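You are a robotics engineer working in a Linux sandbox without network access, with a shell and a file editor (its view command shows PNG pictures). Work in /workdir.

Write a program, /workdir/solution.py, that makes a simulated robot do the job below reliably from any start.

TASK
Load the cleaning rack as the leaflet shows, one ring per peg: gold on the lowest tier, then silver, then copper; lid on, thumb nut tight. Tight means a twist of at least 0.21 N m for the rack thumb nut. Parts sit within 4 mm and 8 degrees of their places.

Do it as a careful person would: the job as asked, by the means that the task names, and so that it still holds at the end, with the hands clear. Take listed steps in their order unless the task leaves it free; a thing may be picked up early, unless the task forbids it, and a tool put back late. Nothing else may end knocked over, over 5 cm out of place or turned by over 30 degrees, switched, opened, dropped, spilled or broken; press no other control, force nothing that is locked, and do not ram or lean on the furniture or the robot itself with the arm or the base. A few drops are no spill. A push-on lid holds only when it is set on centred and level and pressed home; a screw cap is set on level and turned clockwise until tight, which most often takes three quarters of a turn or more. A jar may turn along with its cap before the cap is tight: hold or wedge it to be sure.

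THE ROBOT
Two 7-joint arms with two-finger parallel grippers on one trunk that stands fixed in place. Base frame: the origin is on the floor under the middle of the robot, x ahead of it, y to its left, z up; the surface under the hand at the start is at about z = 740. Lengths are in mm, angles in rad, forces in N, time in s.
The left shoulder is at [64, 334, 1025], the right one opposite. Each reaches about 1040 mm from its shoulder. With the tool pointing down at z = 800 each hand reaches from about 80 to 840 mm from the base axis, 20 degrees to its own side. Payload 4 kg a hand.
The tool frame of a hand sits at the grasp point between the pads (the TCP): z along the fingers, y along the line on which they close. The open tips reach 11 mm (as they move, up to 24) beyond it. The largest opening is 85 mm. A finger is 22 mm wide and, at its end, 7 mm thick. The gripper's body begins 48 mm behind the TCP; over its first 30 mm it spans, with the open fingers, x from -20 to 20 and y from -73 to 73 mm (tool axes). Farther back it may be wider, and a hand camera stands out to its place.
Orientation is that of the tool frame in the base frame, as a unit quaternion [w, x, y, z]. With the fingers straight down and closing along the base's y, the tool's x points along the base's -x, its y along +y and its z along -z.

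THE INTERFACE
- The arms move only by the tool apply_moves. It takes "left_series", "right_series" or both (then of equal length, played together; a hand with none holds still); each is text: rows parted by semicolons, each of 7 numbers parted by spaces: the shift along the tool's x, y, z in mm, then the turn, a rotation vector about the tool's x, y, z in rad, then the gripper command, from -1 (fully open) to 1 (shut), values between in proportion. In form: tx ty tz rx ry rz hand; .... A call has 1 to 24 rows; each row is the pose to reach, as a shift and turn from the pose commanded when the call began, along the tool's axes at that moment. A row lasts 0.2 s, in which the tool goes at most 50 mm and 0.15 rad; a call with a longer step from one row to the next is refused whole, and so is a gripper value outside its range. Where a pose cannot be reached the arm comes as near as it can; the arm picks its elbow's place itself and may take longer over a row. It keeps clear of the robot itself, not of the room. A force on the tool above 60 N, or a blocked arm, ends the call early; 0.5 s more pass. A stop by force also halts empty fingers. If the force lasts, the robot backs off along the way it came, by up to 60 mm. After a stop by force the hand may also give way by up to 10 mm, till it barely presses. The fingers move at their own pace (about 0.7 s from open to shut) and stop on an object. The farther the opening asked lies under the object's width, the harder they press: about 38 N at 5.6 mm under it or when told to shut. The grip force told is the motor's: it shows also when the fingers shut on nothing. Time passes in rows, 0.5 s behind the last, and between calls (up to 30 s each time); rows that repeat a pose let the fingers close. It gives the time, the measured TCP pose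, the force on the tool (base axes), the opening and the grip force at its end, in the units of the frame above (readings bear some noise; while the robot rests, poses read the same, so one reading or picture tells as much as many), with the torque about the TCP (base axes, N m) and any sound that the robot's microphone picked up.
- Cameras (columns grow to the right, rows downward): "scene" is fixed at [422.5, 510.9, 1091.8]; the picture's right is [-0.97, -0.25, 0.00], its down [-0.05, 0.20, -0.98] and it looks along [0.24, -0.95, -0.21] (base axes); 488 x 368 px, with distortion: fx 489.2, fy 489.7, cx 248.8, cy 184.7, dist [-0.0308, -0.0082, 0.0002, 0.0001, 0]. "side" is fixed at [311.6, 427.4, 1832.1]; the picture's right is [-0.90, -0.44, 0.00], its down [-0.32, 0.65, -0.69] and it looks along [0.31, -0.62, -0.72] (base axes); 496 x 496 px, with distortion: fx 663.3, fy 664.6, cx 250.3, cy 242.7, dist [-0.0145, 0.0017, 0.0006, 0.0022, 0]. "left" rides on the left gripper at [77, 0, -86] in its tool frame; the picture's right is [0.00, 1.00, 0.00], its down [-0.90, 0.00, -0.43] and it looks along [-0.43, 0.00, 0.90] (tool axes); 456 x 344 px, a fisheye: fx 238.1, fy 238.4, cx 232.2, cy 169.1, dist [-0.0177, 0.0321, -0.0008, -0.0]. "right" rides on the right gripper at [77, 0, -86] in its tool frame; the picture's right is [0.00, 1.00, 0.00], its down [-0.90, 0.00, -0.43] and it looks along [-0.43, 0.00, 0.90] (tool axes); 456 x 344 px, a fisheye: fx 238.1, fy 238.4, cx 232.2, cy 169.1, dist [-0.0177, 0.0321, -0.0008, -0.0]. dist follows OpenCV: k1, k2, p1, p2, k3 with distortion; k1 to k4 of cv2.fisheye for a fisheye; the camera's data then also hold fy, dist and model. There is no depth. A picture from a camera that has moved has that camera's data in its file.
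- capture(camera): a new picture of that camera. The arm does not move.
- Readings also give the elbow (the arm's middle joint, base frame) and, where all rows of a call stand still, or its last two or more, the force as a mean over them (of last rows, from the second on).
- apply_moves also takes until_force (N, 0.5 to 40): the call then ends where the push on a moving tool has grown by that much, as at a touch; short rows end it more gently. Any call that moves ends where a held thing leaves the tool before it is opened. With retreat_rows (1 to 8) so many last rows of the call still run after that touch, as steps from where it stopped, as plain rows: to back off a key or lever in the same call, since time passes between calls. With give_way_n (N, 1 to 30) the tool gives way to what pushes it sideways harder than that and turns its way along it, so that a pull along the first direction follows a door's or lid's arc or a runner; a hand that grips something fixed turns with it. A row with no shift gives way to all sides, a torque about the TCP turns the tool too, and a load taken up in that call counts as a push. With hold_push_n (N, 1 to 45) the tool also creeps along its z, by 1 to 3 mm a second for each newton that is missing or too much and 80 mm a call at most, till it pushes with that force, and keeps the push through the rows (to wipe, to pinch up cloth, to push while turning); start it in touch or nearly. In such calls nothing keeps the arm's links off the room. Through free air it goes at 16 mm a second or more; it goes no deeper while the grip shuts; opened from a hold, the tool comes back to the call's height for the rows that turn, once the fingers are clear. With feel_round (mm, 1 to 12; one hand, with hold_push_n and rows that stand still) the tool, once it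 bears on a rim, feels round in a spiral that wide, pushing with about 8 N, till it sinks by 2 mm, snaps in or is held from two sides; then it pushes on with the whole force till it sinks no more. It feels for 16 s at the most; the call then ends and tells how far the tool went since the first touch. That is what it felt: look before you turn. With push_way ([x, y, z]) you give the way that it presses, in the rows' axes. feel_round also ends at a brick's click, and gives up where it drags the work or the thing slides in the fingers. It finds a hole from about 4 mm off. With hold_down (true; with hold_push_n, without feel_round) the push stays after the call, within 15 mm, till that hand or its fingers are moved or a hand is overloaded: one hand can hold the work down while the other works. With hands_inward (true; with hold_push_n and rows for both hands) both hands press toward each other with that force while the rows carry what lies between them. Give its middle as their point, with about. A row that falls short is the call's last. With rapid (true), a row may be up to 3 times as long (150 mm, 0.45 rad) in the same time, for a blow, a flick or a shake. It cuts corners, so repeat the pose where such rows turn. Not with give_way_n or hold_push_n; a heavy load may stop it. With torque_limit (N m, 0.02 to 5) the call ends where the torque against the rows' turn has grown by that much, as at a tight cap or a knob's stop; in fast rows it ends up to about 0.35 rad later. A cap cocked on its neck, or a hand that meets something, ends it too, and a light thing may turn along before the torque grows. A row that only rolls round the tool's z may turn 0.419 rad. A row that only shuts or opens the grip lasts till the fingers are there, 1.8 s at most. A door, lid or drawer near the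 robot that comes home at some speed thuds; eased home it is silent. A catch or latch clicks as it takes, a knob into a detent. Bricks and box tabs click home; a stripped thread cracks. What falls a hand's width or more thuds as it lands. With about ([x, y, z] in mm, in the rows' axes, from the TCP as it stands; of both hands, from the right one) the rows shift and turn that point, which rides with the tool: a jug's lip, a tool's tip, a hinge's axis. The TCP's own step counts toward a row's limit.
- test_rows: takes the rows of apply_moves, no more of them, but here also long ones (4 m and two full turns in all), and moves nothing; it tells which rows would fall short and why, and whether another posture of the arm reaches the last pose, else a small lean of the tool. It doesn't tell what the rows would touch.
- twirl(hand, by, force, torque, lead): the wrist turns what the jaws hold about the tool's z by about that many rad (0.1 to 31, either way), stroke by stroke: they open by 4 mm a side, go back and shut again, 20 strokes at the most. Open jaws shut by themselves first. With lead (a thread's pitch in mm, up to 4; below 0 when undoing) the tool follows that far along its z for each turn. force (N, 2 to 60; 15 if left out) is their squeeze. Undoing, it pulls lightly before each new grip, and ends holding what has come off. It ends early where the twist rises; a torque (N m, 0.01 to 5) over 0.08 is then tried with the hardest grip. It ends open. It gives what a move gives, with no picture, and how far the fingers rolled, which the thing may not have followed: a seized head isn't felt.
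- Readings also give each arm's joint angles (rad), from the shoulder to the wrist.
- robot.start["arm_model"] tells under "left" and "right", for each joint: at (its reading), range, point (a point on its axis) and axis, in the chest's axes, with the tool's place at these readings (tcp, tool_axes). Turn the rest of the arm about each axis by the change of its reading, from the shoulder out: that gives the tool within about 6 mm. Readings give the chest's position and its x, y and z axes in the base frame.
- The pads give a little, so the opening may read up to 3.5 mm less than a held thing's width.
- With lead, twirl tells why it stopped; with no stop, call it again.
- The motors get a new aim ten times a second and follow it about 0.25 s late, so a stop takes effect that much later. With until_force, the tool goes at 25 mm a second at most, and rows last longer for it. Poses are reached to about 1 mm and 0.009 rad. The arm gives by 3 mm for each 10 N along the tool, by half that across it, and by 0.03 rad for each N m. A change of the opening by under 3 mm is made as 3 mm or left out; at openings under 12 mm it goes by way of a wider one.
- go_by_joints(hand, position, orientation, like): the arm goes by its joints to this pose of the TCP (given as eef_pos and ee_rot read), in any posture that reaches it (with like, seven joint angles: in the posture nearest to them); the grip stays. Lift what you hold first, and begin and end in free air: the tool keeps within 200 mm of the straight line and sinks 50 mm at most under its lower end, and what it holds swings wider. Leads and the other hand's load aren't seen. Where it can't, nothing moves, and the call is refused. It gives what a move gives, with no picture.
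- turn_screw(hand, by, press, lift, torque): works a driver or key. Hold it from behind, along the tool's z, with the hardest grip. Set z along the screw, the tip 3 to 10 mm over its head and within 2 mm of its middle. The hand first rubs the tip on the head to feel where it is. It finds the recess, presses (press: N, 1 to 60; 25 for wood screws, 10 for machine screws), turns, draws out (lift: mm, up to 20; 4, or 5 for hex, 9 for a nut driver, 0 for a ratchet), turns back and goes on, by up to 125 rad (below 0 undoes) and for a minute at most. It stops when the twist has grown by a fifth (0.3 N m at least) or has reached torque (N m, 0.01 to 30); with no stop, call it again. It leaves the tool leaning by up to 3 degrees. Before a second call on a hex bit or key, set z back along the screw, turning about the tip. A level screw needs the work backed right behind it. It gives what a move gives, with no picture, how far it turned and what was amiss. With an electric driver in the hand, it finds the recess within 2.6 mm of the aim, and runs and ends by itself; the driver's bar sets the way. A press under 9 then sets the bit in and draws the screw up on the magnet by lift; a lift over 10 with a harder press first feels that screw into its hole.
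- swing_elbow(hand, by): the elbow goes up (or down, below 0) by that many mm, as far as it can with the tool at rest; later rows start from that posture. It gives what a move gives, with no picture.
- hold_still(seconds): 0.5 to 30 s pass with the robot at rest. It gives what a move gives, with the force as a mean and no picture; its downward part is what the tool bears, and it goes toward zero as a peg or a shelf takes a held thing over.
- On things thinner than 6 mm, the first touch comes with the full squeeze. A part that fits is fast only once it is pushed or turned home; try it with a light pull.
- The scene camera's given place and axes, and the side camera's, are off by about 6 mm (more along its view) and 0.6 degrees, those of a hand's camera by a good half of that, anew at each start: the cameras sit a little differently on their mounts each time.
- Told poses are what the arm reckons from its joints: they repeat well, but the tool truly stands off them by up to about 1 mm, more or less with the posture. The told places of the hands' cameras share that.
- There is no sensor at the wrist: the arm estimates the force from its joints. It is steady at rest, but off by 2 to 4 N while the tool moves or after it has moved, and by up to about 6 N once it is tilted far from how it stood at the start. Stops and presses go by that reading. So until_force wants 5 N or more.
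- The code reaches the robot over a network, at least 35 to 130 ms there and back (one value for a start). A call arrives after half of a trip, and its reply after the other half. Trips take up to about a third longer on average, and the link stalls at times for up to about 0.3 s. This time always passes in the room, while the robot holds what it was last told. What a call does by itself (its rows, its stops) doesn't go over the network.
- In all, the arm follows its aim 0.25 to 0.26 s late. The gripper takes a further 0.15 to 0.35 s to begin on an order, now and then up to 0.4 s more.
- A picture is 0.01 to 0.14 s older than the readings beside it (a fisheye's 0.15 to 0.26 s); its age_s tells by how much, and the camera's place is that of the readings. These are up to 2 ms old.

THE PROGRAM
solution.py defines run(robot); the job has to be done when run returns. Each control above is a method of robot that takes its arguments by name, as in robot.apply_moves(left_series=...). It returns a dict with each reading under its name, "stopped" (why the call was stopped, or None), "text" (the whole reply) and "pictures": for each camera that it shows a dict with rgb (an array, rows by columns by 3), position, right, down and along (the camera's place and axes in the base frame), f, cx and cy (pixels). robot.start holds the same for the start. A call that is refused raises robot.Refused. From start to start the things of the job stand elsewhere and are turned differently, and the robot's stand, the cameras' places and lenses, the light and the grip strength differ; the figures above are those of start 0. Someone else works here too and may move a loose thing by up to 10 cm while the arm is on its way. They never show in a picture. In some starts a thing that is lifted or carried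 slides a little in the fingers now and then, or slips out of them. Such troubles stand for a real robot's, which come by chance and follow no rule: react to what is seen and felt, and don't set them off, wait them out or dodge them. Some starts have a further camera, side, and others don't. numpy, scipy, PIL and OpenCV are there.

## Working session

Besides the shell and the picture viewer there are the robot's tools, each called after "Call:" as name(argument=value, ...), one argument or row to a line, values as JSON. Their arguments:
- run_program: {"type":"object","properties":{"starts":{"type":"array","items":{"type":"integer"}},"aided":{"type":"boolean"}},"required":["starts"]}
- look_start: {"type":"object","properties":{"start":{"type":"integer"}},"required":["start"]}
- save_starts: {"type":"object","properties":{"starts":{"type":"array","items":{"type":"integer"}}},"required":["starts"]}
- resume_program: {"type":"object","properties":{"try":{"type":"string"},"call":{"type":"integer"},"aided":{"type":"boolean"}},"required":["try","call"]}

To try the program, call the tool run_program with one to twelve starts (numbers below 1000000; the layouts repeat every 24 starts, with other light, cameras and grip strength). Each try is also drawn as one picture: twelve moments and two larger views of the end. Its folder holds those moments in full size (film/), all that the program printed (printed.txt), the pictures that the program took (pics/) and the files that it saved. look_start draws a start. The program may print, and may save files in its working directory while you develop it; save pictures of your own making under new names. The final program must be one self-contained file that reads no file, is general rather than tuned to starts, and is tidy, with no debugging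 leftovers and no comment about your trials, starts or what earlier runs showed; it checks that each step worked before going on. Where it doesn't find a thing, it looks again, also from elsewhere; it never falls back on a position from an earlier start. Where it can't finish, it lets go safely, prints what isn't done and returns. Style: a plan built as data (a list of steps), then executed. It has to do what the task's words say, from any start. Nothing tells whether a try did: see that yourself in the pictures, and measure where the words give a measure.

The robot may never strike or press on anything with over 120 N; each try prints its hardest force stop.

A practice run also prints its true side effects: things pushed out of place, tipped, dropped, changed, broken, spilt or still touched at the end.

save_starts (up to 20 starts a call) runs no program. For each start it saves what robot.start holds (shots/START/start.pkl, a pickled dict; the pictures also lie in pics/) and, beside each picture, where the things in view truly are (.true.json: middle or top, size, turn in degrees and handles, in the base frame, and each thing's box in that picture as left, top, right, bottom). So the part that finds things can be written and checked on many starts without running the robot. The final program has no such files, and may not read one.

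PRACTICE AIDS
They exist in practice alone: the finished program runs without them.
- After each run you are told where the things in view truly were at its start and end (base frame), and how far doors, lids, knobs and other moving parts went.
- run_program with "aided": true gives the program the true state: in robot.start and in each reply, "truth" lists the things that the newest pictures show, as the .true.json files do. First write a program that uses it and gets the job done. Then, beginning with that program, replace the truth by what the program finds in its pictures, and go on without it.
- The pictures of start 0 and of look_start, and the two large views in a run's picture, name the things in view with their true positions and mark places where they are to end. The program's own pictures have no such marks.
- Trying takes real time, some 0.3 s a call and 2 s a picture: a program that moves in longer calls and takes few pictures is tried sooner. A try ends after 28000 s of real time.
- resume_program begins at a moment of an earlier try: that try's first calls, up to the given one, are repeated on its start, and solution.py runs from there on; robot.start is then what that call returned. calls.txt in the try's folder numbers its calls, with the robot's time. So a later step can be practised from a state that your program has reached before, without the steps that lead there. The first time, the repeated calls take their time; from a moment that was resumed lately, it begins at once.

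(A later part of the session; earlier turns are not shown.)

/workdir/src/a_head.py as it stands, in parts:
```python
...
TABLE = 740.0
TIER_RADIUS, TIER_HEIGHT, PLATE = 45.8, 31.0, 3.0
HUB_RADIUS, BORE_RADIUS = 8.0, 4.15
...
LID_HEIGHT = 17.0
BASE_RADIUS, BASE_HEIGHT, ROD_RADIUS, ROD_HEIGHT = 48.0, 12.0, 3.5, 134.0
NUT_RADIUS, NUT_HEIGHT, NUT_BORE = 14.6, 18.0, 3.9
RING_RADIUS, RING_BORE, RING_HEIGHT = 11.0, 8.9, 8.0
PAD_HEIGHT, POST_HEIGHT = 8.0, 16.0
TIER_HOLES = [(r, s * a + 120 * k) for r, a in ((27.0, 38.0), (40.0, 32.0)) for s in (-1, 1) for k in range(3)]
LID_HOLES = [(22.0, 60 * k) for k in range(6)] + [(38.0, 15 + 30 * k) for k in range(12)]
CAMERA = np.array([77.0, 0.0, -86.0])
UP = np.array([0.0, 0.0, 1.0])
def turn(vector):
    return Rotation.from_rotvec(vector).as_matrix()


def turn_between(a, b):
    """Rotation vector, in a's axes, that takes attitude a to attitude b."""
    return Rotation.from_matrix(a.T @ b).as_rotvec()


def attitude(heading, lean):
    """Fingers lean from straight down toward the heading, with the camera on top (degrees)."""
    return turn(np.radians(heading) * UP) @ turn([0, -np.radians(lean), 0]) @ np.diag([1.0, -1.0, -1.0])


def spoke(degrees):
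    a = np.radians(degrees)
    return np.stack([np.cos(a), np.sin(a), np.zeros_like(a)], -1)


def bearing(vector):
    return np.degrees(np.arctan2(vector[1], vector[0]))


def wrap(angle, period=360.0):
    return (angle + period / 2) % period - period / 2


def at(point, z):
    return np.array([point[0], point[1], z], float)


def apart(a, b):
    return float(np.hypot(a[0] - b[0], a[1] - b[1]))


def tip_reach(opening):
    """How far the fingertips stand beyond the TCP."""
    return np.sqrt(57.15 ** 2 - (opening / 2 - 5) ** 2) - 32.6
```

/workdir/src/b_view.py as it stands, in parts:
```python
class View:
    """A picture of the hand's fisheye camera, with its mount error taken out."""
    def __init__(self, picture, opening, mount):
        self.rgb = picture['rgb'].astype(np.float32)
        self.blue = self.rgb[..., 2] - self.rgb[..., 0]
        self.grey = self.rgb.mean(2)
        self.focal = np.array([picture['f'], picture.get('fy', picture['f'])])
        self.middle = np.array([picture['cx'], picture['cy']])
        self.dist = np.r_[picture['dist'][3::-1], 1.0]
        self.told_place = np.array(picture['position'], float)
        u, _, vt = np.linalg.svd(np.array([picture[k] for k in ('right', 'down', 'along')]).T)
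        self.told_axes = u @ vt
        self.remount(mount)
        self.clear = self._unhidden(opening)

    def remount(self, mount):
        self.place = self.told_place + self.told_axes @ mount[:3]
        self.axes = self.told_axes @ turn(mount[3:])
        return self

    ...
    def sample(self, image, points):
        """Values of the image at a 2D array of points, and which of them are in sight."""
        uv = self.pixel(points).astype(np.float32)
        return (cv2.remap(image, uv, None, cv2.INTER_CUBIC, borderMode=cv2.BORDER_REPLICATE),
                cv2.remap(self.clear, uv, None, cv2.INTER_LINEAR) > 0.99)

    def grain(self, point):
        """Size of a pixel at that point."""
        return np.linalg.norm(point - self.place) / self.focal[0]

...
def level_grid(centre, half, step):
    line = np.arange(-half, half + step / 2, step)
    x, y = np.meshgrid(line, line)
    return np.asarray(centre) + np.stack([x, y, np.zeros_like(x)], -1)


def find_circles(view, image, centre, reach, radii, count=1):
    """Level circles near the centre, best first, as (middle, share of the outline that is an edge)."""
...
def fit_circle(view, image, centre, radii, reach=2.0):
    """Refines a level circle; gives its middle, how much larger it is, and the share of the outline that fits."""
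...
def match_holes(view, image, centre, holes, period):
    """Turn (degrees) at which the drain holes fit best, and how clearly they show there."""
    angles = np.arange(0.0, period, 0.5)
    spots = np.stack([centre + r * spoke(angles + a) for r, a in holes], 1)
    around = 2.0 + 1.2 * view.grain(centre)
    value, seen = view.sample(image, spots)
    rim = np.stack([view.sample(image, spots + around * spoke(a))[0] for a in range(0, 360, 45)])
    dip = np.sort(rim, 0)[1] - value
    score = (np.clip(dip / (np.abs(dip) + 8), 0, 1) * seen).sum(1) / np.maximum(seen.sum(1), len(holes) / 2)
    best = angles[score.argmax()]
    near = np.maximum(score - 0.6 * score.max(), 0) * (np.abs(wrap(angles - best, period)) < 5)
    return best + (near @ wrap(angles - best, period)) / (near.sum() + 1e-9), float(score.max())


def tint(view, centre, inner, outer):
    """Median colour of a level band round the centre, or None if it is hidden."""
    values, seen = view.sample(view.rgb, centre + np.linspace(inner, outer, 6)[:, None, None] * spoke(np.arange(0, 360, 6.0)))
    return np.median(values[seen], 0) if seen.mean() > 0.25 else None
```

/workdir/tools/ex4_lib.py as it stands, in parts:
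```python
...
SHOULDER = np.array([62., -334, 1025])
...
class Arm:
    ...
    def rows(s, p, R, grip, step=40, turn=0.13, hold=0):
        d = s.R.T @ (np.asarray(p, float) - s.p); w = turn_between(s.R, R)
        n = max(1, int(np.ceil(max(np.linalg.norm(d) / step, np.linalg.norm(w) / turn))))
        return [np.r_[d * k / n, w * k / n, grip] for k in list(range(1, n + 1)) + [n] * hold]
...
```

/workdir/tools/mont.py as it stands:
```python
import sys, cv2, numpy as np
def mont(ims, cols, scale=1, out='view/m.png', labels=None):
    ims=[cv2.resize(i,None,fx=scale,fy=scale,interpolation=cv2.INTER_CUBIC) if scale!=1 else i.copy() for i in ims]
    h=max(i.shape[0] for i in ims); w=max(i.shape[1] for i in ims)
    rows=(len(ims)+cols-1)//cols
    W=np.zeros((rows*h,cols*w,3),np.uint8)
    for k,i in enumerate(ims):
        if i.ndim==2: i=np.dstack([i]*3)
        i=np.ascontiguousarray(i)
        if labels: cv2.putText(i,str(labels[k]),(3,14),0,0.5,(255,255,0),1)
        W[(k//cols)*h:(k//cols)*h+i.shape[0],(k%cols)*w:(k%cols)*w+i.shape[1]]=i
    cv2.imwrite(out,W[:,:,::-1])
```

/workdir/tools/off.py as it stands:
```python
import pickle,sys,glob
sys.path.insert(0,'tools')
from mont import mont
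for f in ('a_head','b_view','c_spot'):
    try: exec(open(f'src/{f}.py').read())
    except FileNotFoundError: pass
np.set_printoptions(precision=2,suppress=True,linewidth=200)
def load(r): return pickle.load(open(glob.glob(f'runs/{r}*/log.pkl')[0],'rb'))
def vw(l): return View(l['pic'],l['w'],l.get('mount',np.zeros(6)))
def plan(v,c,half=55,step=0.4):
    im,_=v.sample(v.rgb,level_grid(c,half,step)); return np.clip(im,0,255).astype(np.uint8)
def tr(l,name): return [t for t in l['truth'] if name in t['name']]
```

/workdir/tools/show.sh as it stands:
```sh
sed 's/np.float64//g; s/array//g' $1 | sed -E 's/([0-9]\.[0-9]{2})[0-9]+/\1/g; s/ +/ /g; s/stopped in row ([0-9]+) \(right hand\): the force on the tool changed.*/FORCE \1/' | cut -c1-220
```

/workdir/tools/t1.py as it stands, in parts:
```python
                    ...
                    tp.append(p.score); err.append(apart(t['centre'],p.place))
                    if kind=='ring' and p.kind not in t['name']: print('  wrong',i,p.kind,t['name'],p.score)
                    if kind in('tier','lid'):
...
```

```bash
cd /workdir && cat > src/c_spot.py <<'EOF'


@dataclass(eq=False)
class Part:
    kind: str
    place: np.ndarray  # middle of the underside
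    score: float
    eye: np.ndarray  # where the camera stood
    turn: float = 0.0  # bearing of a peg, or of an inner hole of the lid
    metal: str = None


def discs(view, image, centre, reach, radii, count):
    """Level circles of that size near the centre, as (middle, score)."""
    found = []
    for guess, edge in find_circles(view, image, centre, reach, radii, count if reach > 2 * max(radii) else 1):
        if edge > 0.25:
            middle, grown, share = fit_circle(view, image, guess, radii)
            found.append((middle, edge * share * np.exp(-(grown / 2.0) ** 2)))
    return [(middle, score) for middle, score in found if score > 0.1]


def is_blue(colour):
    return colour is not None and colour[2] > 1.3 * colour[0]


def spot_stands(view, centre, reach):
    rise = (BASE_HEIGHT - 0.5) * UP
    return [Part('stand', middle - rise, score, view.place)
            for middle, score in discs(view, view.rgb, centre + rise, reach, [BASE_RADIUS - 0.8], 6)
            if not is_blue(tint(view, middle, 12, 42))]


def spot_tiers(view, centre, reach):
    rise = PLATE / 2 * UP
    return [Part('tier', middle - rise, score, view.place, match_holes(view, view.blue, middle + rise, TIER_HOLES, 120))
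            for middle, score in discs(view, view.blue, centre + rise, reach, [TIER_RADIUS], 4)
            if is_blue(tint(view, middle, 12, 42))]


def spot_nuts(view, centre, reach):
    rise = (NUT_HEIGHT - 1) * UP
    found = []
    for middle, score in discs(view, view.rgb, centre + rise, reach, [NUT_RADIUS], 12):
        face, around = tint(view, middle, 6, 12), tint(view, middle, 19, 23)
        if face is not None and around is not None and face.max() < 1.5 * face.min() and face.sum() < 0.65 * around.sum():
            found.append(Part('nut', middle - rise, score, view.place))
    return found


def spot_rings(view, centre, reach):
    rise = (RING_HEIGHT - 0.5) * UP
    found = []
    for middle, score in discs(view, view.rgb, centre + rise, reach, [RING_BORE, RING_RADIUS], 14):
        band = tint(view, middle, 9.5, 10.5)
        if band is not None and not is_blue(band):
            red, green, blue = band
            metal = 'silver' if red - blue < 0.38 * red else 'gold' if green - blue > 0.5 * (red - blue) else 'copper'
            found.append(Part('ring', middle - rise, score, view.place, metal=metal))
    return found


def spot_lids(view, centre, reach):
    """Finds the lid by its pattern of holes, as its white rim may not stand out from the bench."""
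    step = 0.7 * view.grain(centre)
    grid = level_grid(centre + PLATE * UP, reach + TIER_RADIUS, step)
    plan, seen = view.sample(view.grey, grid)
    dots = cv2.morphologyEx(plan, cv2.MORPH_BLACKHAT, np.ones((2 * int(3.5 / step) + 1,) * 2, np.uint8))
    seen = cv2.erode(seen.astype(np.float32), np.ones((5, 5)))
    dots = cv2.GaussianBlur(np.clip(dots - 4, 0, None) / (dots + 20), (0, 0), 0.7 / step) * seen
    edge = int(LID_HOLES[-1][0] / step) + 1
    span = len(grid) - 2 * edge

    def gather(field, angle, inward=0.0):
        corners = (np.round((radius - inward) * spoke(angle + hole)[:2] / step).astype(int) + edge for radius, hole in LID_HOLES)
        return sum(field[row:row + span, column:column + span] for column, row in corners)

    angles = np.arange(0, 60, 2.5)
    scores = np.stack([(gather(dots, a) - gather(dots, a, 6.0)) / np.maximum(gather(seen, a), 12) for a in angles])
    best, row, column = np.unravel_index(scores.argmax(), scores.shape)
    middle, angle = grid[row + edge, column + edge], angles[best]
    for _ in range(3):
        terms, misses = [0.05 * np.eye(3)], [np.zeros(3)]
        for radius, hole in LID_HOLES:
            offsets = grid[row:row + 2 * edge, column:column + 2 * edge] - middle - radius * spoke(angle + hole)
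            weight = dots[row:row + 2 * edge, column:column + 2 * edge] ** 2 * (np.linalg.norm(offsets, axis=2) < 3.5)
            trust = np.sqrt(weight.max())
            terms.append(trust * np.c_[np.eye(2), np.radians(radius) * spoke(angle + hole + 90)[:2]])
            misses.append(trust * np.tensordot(weight, offsets, 2)[:2] / (weight.sum() + 1e-9))
        shift = np.linalg.lstsq(np.vstack(terms), np.concatenate(misses), None)[0]
        middle, angle = middle + at(shift, 0), angle + shift[2]
    return [Part('lid', middle - PLATE * UP, float(scores.max()), view.place, angle)] if scores.max() > 0.1 else []
EOF
python3 - <<'EOF'
import re
s=open('/workdir/src/b_view.py').read()
s=s.replace('''"""Turn (degrees) at which the drain holes fit best, and how clearly they show there."""''','''"""Turn (degrees) at which the drain holes fit best."""''')
s=s.replace('''return best + (near @ wrap(angles - best, period)) / (near.sum() + 1e-9), float(score.max())''','''return best + (near @ wrap(angles - best, period)) / (near.sum() + 1e-9)''')
open('/workdir/src/b_view.py','w').write(s)
s=open('/workdir/tools/t1.py').read()
s=s.replace("p.kind not in t['name']","p.metal not in t['name']").replace("i,p.kind,t","i,p.metal,t")
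open('/workdir/tools/t1.py','w').write(s)
EOF
python3 tools/t1.py tier,stand,lid,nut,ring 2>&1 | sed 's/np.float64//g' | cut -c1-260
cat > tools/t5.py <<'EOF'
exec(open('tools/off.py').read())
import time
fn={'tier':spot_tiers,'lid':spot_lids,'nut':spot_nuts,'ring':spot_rings,'stand':spot_stands}
for r in ['010_start10','011_start10','016_start2']:
    L=load(r)
    for i,l in enumerate(L):
        v=vw(l)
        if l['tag'] in('over','overpeg'):
            t=min(l['truth'],key=lambda t:np.linalg.norm(np.array(t['centre'])-l['p'])+(999 if 'stand' in t['name'] else 0))
            k=[k for k in fn if k in t['name']][0]; c=at(t['centre'],t['foot_top_z'][0]); t0=time.time()
            print(r,i,k,[(round(p.score,2),(p.place-c)[:2],p.metal) for p in fn[k](v,c,6)],'%.2f'%(time.time()-t0))
        if l['tag'].startswith(('rack','done')):
            c=np.array(tr(l,'stand')[0]['centre']); t0=time.time()
            print(r,i,l['tag'],[[round(float(p.score),2) for p in f(v,at(c,z),20)] for f,z in((spot_stands,740),(spot_tiers,752),(spot_tiers,783),(spot_tiers,814),(spot_lids,845))],'%.2f'%(time.time()-t0))
EOF
python3 tools/t5.py| sed 's/np.float64//g; s/array//g'
```

```text
007_start4 tier tp 15 [0.84 0.9  0.91 0.98] err [1.33 2.63] miss [] fp [] 1.4s
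007_start4 stand tp 10 [0.31 0.43 0.49 0.75] err [2.07 2.39] miss [] fp [((0.14), 18, [556.0, -139.0]), ((0.14), 16, [557.0, -136.0]), ((0.13), 22, [644.0, -6.0]), ((0.12), 22, [725.0, -207.0])] 1.7s
007_start4 lid tp 4 [0.34 0.35 0.53 0.71] err [1.17 1.53] miss [] fp [(0.16, 22, [678.0, -97.0]), (0.12, 7, [672.0, -459.0]), (0.11, 15, [671.0, -460.0]), (0.11, 10, [671.0, -459.0])] 2.6s
007_start4 nut tp 2 [0.91 0.91 0.92 0.93] err [0.57 0.66] miss [] fp [((0.2), 21, [751.0, -237.0]), ((0.19), 19, [751.0, -237.0]), ((0.19), 15, [551.0, -642.0]), ((0.18), 7, [551.0, -643.0])] 1.4s
007_start4 ring tp 59 [0.14 0.41 0.64 0.9 ] err [1.34 5.3 ] miss [(22, 171)] fp [((0.22), 21, [547.0, -200.0]), ((0.22), 19, [549.0, -201.0]), ((0.18), 21, [621.0, -241.0]), ((0.18), 19, [621.0, -118.0])] 1.8s
008_start5 tier tp 24 [0.36 0.82 0.9  0.95] err [6.66 8.25] miss [] fp [] 1.3s
008_start5 stand tp 7 [0.37 0.5  0.57 0.62] err [7.  8.2] miss [] fp [((0.16), 19, [696.0, -421.0]), ((0.14), 22, [672.0, -301.0]), ((0.14), 21, [696.0, -421.0]), ((0.12), 21, [667.0, -79.0])] 1.7s
008_start5 lid tp 7 [0.3  0.4  0.47 0.73] err [6.55 7.73] miss [] fp [(0.18, 22, [677.0, -197.0]), (0.13, 15, [578.0, -668.0]), (0.12, 10, [553.0, -637.0]), (0.11, 7, [578.0, -668.0])] 2.7s
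008_start5 nut tp 2 [0.89 0.89 0.9  0.91] err [6.52 6.53] miss [] fp [((0.21), 22, [760.0, -333.0]), ((0.2), 9, [767.0, -828.0]), ((0.12), 21, [760.0, -332.0]), ((0.12), 19, [759.0, -332.0])] 1.4s
008_start5 ring tp 56 [0.13 0.35 0.63 0.89] err [5.71 8.33] miss [(22, 170)] fp [((0.34), 9, [839.0, -839.0]), ((0.28), 15, [643.0, -808.0]), ((0.26), 19, [571.0, -226.0]), ((0.23), 16, [581.0, -433.0])] 1.8s
008_start7 tier tp 25 [0.19 0.77 0.84 0.98] err [6.22 7.71] miss [] fp [] 1.2s
008_start7 stand tp 8 [0.15 0.41 0.48 0.67] err [ 6.63 11.33] miss [] fp [((0.13), 19, [826.0, -194.0]), ((0.12), 15, [563.0, -686.0]), ((0.12), 10, [562.0, -681.0]), ((0.12), 7, [673.0, -368.0])] 1.6s
008_start7 lid tp 5 [0.25 0.3  0.74 0.76] err [5.25 6.31] miss [] fp [(0.19, 20, [677.0, -97.0]), (0.14, 10, [692.0, -496.0]), (0.13, 15, [673.0, -481.0]), (0.12, 7, [718.0, -495.0])] 2.8s
008_start7 nut tp 6 [0.53 0.54 0.55 0.92] err [6.58 7.69] miss [] fp [((0.3), 3, [638.0, -252.0]), ((0.24), 20, [761.0, -236.0])] 1.4s
008_start7 ring tp 40 [0.13 0.48 0.79 0.91] err [6.34 8.68] miss [(20, 172)] fp [((0.32), 20, [764.0, 32.0]), ((0.25), 16, [757.0, -250.0]), ((0.24), 18, [756.0, -250.0]), ((0.24), 15, [749.0, -725.0])] 1.7s
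008_start13 tier tp 21 [0.36 0.48 0.52 0.61] err [4.89 7.73] miss [] fp [] 1.7s
008_start13 stand tp 8 [0.11 0.16 0.21 0.38] err [5.75 9.38] miss [(3, 67)] fp [((0.24), 4, [561.0, -235.0]), ((0.2), 3, [724.0, -393.0]), ((0.16), 4, [598.0, -312.0]), ((0.12), 6, [835.0, -413.0])] 1.8s
008_start13 lid tp 3 [0.52 0.55 0.59 0.6 ] err [ 5.49 11.43] miss [] fp [(0.18, 20, [737.0, -151.0]), (0.15, 10, [566.0, -566.0]), (0.15, 6, [595.0, -571.0]), (0.14, 15, [559.0, -604.0])] 2.6s
008_start13 nut tp 7 [0.36 0.48 0.59 0.87] err [4.01 8.69] miss [] fp [((0.14), 18, [754.0, -288.0]), ((0.12), 16, [754.0, -288.0])] 1.4s
  wrong 18 copper plain gold ring 0.1908857998089241
008_start13 ring tp 42 [0.11 0.26 0.46 0.83] err [ 5.67 11.15] miss [(20, 170)] fp [((0.37), 8, [764.0, -767.0]), ((0.33), 15, [765.0, -766.0]), ((0.27), 10, [764.0, -766.0]), ((0.27), 7, [765.0, -767.0])] 1.7s
008_start15 tier tp 21 [0.77 0.85 0.93 0.98] err [8.24 8.89] miss [] fp [] 1.4s
008_start15 stand tp 11 [0.54 0.59 0.62 0.77] err [7.83 8.51] miss [] fp [((0.22), 6, [566.0, -386.0]), ((0.21), 9, [855.0, -421.0]), ((0.18), 5, [843.0, -318.0]), ((0.16), 16, [573.0, -195.0])] 1.8s
008_start15 lid tp 2 [0.54 0.55 0.57 0.6 ] err [8.03 8.28] miss [] fp [(0.23, 7, [686.0, -557.0]), (0.21, 10, [685.0, -557.0]), (0.2, 19, [672.0, -145.0]), (0.2, 15, [684.0, -557.0])] 2.8s
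008_start15 nut tp 2 [0.9  0.9  0.9  0.91] err [7.21 7.24] miss [] fp [((0.29), 22, [763.0, -290.0]), ((0.19), 15, [614.0, -448.0]), ((0.18), 8, [742.0, -467.0]), ((0.18), 6, [675.0, -550.0])] 1.5s
  wrong 21 copper plain gold ring 0.41023082342831874
008_start15 ring tp 53 [0.13 0.31 0.5  0.89] err [7.38 9.27] miss [(22, 173)] fp [((0.29), 7, [612.0, -455.0]), ((0.27), 22, [766.0, -27.0]), ((0.25), 15, [613.0, -454.0]), ((0.24), 21, [529.0, -176.0])] 2.3s
010_start10 6 rack0 [[0.53], [], [], [], []] 0.13
010_start10 8 tier [((0.74), ([0.31, 1.25]), None)] 0.02
010_start10 11 rack1 [[], [0.94], [], [], [0.13]] 0.13
010_start10 13 ring [((0.51), ([0.18, 0.96]), 'gold')] 0.01
010_start10 17 ring [((0.8), ([0.16, 1.32]), 'gold')] 0.01
010_start10 20 rack1 [[], [0.88], [], [], [0.14]] 0.13
010_start10 22 rack1 [[], [0.78], [], [], [0.12]] 0.13
010_start10 24 ring [((0.7), ([0.39, 0.9 ]), 'gold')] 0.01
010_start10 27 rack1 [[], [0.82], [], [], [0.12]] 0.12
010_start10 29 tier [((0.73), ([-0.24,  0.97]), None)] 0.02
010_start10 32 rack2 [[], [], [0.94], [], [0.12]] 0.12
010_start10 34 ring [((0.7), ([-0.18,  1.18]), 'silver')] 0.01
010_start10 38 ring [((0.7), ([0.6 , 0.73]), 'silver')] 0.01
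010_start10 41 rack2 [[], [], [0.93], [], [0.13]] 0.12
011_start10 6 rack0 [[0.61], [], [], [], []] 0.11
011_start10 8 tier [((0.7), ([-0.02,  0.99]), None)] 0.02
011_start10 11 rack1 [[], [0.91], [], [], [0.12]] 0.13
011_start10 13 tier [((0.72), ([0.27, 1.69]), None)] 0.02
011_start10 16 rack2 [[], [], [0.94], [], [0.15]] 0.13
011_start10 18 tier [((0.76), ([0.44, 1.15]), None)] 0.02
011_start10 21 rack3 [[], [], [], [0.91], [0.23]] 0.12
011_start10 23 lid [(0.42, ([0.24, 1.32]), None)] 0.09
011_start10 26 done [[], [], [], [], [0.81]] 0.11
011_start10 28 nut [((0.39), ([-0.13,  0.74]), None)] 0.01
016_start2 6 rack0 [[0.6], [], [], [], []] 0.12
016_start2 8 tier [((0.85), ([ 1.18, -0.34]), None)] 0.03
016_start2 11 rack1 [[], [0.98], [], [], [0.12]] 0.13
016_start2 13 tier [((0.86), ([0.95, 0.44]), None)] 0.02
016_start2 16 rack2 [[], [], [0.98], [], [0.13]] 0.12
016_start2 18 tier [((0.81), ([0.7 , 0.12]), None)] 0.02
016_start2 21 rack3 [[], [], [], [0.97], [0.18]] 0.13
016_start2 23 lid [(0.49, ([ 0.72, -0.02]), None)] 0.09
016_start2 26 done [[], [], [], [], [0.82]] 0.12
016_start2 28 nut [((0.37), ([ 1.13, -0.09]), None)] 0.01
```

```bash
cd /workdir && python3 - <<'EOF'
s=open('src/b_view.py').read()
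s=s.replace('''        self.remount(mount)
        self.clear''','''        self.remount(mount)
        self.slack = 2.0 if mount.any() else 4.0
        self.clear''')
open('src/b_view.py','w').write(s)
s=open('src/c_spot.py').read()
s=s.replace("(grown / 2.0)","(grown / view.slack)")
open('src/c_spot.py','w').write(s)
EOF
cat > tools/t6.py <<'EOF'
exec(open('tools/off.py').read())
L=load('010_start10')
for i,l in enumerate(L):
    v=vw(l)
    if l['tag'] in('rack1','rack2'):
        c=np.array(tr(l,'stand')[0]['centre']); z=752+31*(int(l['tag'][-1])-1)
        p=spot_tiers(v,at(c,z),20)[0]
        print(i,'plate',tint(v,p.place+3*UP,12,42))
        for k in range(3):
            peg=p.place+31*spoke(p.turn+120*k)+10.5*UP
            has=[t['name'] for t in tr(l,'ring') if np.linalg.norm(t['centre']-peg)<8]
            print('   ',has,tint(v,peg,9.5,10.5),[(round(float(q.score),2),q.metal) for q in spot_rings(v,at(peg,z+3),3)],[round(float(s),2) for m,s in discs(v,v.blue,peg,3,[RING_BORE,RING_RADIUS],1)])
EOF
python3 tools/t6.py
```

```text
11 plate [51.68 70.75 97.12]
    [] [55.71 72.5  98.15] [] []
    [] [ 50.07  74.9  112.15] [] []
    [] [ 55.33  74.27 102.09] [] []
20 plate [44.88 60.09 80.5 ]
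    ['plain gold ring'] [116.63  97.75  68.06] [(0.73, 'gold')] [0.89]
    ['plain gold ring'] [69.1  58.45 49.23] [(0.67, 'silver')] [0.7]
    [] [47.61 64.37 90.29] [] []
22 plate [44.34 58.97 78.42]
    ['plain gold ring'] [99.39 84.73 67.39] [(0.82, 'gold')] [0.82]
    [] [42.84 64.22 96.16] [] []
    ['plain gold ring'] [89.23 75.   55.51] [(0.77, 'gold')] [0.88]
27 plate [45.31 60.55 81.08]
    ['plain gold ring'] [107.88  92.16  68.44] [(0.71, 'gold')] [0.86]
    [] [44.1  66.31 98.37] [] []
    ['plain gold ring'] [90.47 79.64 61.63] [(0.77, 'gold')] [0.83]
32 plate [42.42 59.31 82.8 ]
    [] [46.14 61.52 83.03] [] [0.11]
    [] [41.67 62.05 91.  ] [] []
    [] [46.45 62.22 85.99] [] []
41 plate [48.56 66.11 89.68]
    ['plain silver ring'] [137.07 135.18 133.36] [(0.87, 'silver')] [0.77]
    [] [ 47.14  69.22 101.85] [] []
    [] [52.94 70.35 94.82] [] []
```

```bash
cd /workdir && cat > src/d_hand.py <<'EOF'


class Setback(Exception):
    """Something did not go as meant."""


def pose_of(reply, side):
    return (np.array(reply[f'{side}_eef_pos'], float),
            Rotation.from_quat(np.roll(reply[f'{side}_ee_rot'], -1)).as_matrix())


def line(start, end, step):
    """Poses from start to end that are close enough together to be rows."""
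    shift, twist = end[0] - start[0], turn_between(start[1], end[1])
    count = max(1, int(np.ceil(max(np.linalg.norm(shift) / step, np.linalg.norm(twist) / 0.12))))
    return [(start[0] + shift * k / count, start[1] @ turn(twist * k / count)) for k in range(1, count + 1)]


def series(rows):
    return '; '.join(' '.join(f'{value:.4f}' for value in row) for row in rows)


def radial(point):
    return bearing(point - SHOULDER)


def within_reach(place, axes):
    return 255 < np.linalg.norm(place - WRIST * axes[:, 2] - SHOULDER) < 728


def lowest_corner(width):
    """The lowest point of a leaning hand's fingertips, in tool axes."""
    return np.array([-11.0, 0.0, tip_reach(width)])


def clearance(place, axes, opening, things):
    """Least gap between the hand at this pose and upright cylinders, each (middle, radius, top)."""
    half, tip = opening / 2, tip_reach(opening)
    boxes = np.array([[(-11, half, tip - 20), (11, half + 10, tip)], [(-11, half, -48), (11, half + 16, tip - 20)],
                      [(-19, half, -48), (19, half + 27, tip - 42)], [(-20, 0, -90), (20, 66, -48)],
                      [(-42, 0, -WRIST), (42, 44, -78)], [(0, 0, -120), (100, 25, -72)]])
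    points = np.vstack([at(middle, z) + share * radius * spoke(np.arange(0, 360, 15.0))
                        for middle, radius, top in things for share in (0.5, 1) for z in np.arange(top, TABLE, -8)])
    local = (points - place) @ axes
    local[:, 1] = np.abs(local[:, 1])
    gaps = np.maximum(boxes[:, 0] - local[:, None], local[:, None] - boxes[:, 1])
    return np.linalg.norm(gaps.clip(0), axis=2).min()


class Hand:
    """The right hand, moved in the base frame."""

    def __init__(self, robot):
        self.robot, self.mount, self.grip = robot, np.zeros(6), 0.0
        self.note(robot.start)

    def note(self, reply):
        self.place, self.axes = pose_of(reply, 'right')
        self.opening, self.joints = reply['right_gripper_width'], reply['right_joint angles']
        self.twist, self.stopped = reply['right_moment'][2], reply['stopped']

    def send(self, rows, **options):
        self.note(self.robot.apply_moves(right_series=series([*row, self.grip] for row in rows), **options))

    def miss(self, place, axes):
        return np.linalg.norm(place - self.place) + 100 * np.linalg.norm(turn_between(self.axes, axes))

    def follow(self, *poses, step=40.0, **options):
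        """Goes in straight lines through the poses, until something stops it."""
        path = [(self.place, self.axes)]
        for pose in poses:
            path += line(path[-1], pose, step)
        for first in range(1, len(path), 24):
            batch = path[first:first + 24]
            self.send([[*self.axes.T @ (place - self.place), *turn_between(self.axes, axes)] for place, axes in batch], **options)
            if self.stopped or self.miss(*batch[-1]) > 12:
                return

    def go(self, *poses, **options):
        """Follows the poses and comes to rest at the last, which has to be reached."""
        self.follow(*poses, poses[-1], **options)
        if not self.stopped and 3 < self.miss(*poses[-1]) < 12:
            self.follow(poses[-1], poses[-1], **options)
        if self.stopped or self.miss(*poses[-1]) > 5:
            raise Setback(self.stopped or 'the arm fell short')

    def rise(self):
        if self.place[2] < CRUISE - 3:
            self.go((at(self.place, CRUISE), self.axes))

    def travel(self, place, axes):
        """Up, across above everything, and gently down."""
        up = [(at(self.place, CRUISE), self.axes)] * 2 if self.place[2] < CRUISE - 3 else []
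        self.go(*up, (at(place, max(place[2], CRUISE)), axes))
        if place[2] < CRUISE - 1:
            self.go((place, axes), step=15, until_force=12)

    def lower(self, shift, depth, step, force):
        """Steps aside by the shift, then sinks until it touches; tells whether it went the whole depth."""
        start, axes = self.place + at(shift, 0), self.axes
        self.follow((start, axes), (start, axes), (start - depth * UP, axes), step=step, until_force=force)
        return self.place[2] < start[2] - depth + 2

    def open(self, opening):
        self.grip = 1 - 2 * opening / 85
        self.send(np.zeros((2, 6)))

    def roll(self, angle, step, **options):
        count = int(np.ceil(abs(angle) / step))
        self.send([[0, 0, 0, 0, 0, angle * k / count] for k in range(1, count + 1)], **options)

    def unwind(self):
        """Takes up the plain posture again if the wrist has wound toward its limits."""
        if max(abs(self.joints[k]) for k in (2, 4, 6)) > 1.9:
            self.rise()
            quaternion = np.roll(Rotation.from_matrix(attitude(0, LEAN)).as_quat(), 1)
            self.note(self.robot.go_by_joints(hand='right', position=HOME.tolist(), orientation=quaternion.tolist(),
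                                              like=[0.0, 0.3, 0.0, 1.9, 0.0, 0.2, 0.0]))

    def look(self):
        return View(self.robot.capture(camera='right')['pictures']['right'], self.opening, self.mount)

    def look_from(self, point, heading, lean, height=None):
        """A picture from straight above the point, with the hand at cruising height unless a camera height is given."""
        axes = attitude(heading, lean)
        place = at(point, height or 0.0) - axes @ CAMERA
        self.travel(place if height else at(place, CRUISE), axes)
        return self.look()
EOF
cat > src/e_bench.py <<'EOF'


@dataclass(frozen=True)
class Kind:
    spot: object
    radius: float
    height: float
    floors: tuple  # heights at which its underside may lie, the usual one first
    grip: float  # height of the fingertips above its underside
    width: float  # thickness at the grip


KINDS = {
    'tier': Kind(spot_tiers, TIER_RADIUS, TIER_HEIGHT, (TABLE,), 14.0, 2 * HUB_RADIUS),
    'lid': Kind(spot_lids, TIER_RADIUS, LID_HEIGHT, (TABLE,), 6.0, 2 * HUB_RADIUS),
    'nut': Kind(spot_nuts, NUT_RADIUS, NUT_HEIGHT, (TABLE, TABLE + PAD_HEIGHT), 5.0, 2 * NUT_RADIUS),
    'ring': Kind(spot_rings, RING_RADIUS, RING_HEIGHT, (TABLE + POST_HEIGHT, TABLE + PAD_HEIGHT, TABLE), 1.0, 2 * RING_RADIUS),
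}


def seat(layers):
    """Height at which the next part rests on a rack with so many layers."""
    return TABLE + BASE_HEIGHT + TIER_HEIGHT * min(layers, 3) + LID_HEIGHT * (layers == 4)


def spot_rack(view, centre, reach, layers):
    """Sightings of the uppermost layer of a rack with so many layers."""
    spot = (spot_stands, spot_tiers, spot_tiers, spot_tiers, spot_lids)[layers]
    return spot(view, at(centre, seat(layers - 1) if layers else TABLE), reach)


def clearest(sightings, least=0.0):
    return max((part for part in sightings if part.score > least), key=lambda part: part.score, default=None)


def merge(sightings):
    """One part for each cluster of sightings on the bench, the surest first."""
    clusters = []
    for part in sorted(sightings, key=lambda part: -part.score):
        if (part.place[:2] > BENCH[0]).all() and (part.place[:2] < BENCH[1]).all():
            home = next((cluster for cluster in clusters if apart(cluster[0].place, part.place) < 16), None)
            clusters.append([part]) if home is None else home.append(part)
    parts = [replace(cluster[0], score=np.linalg.norm([part.score for part in cluster[:3]])) for cluster in clusters]
    return sorted((part for part in parts if part.score > 0.3), key=lambda part: -part.score)


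def triangulate(a, b):
    """Where two sightings of one part put it, and by how much they miss each other."""
    slopes = [(part.place - part.eye) / (part.place[2] + rim - part.eye[2]) for part, rim in ((a, 0), (b, 0))]
    return slopes
EOF
```

```text
(no output)
```

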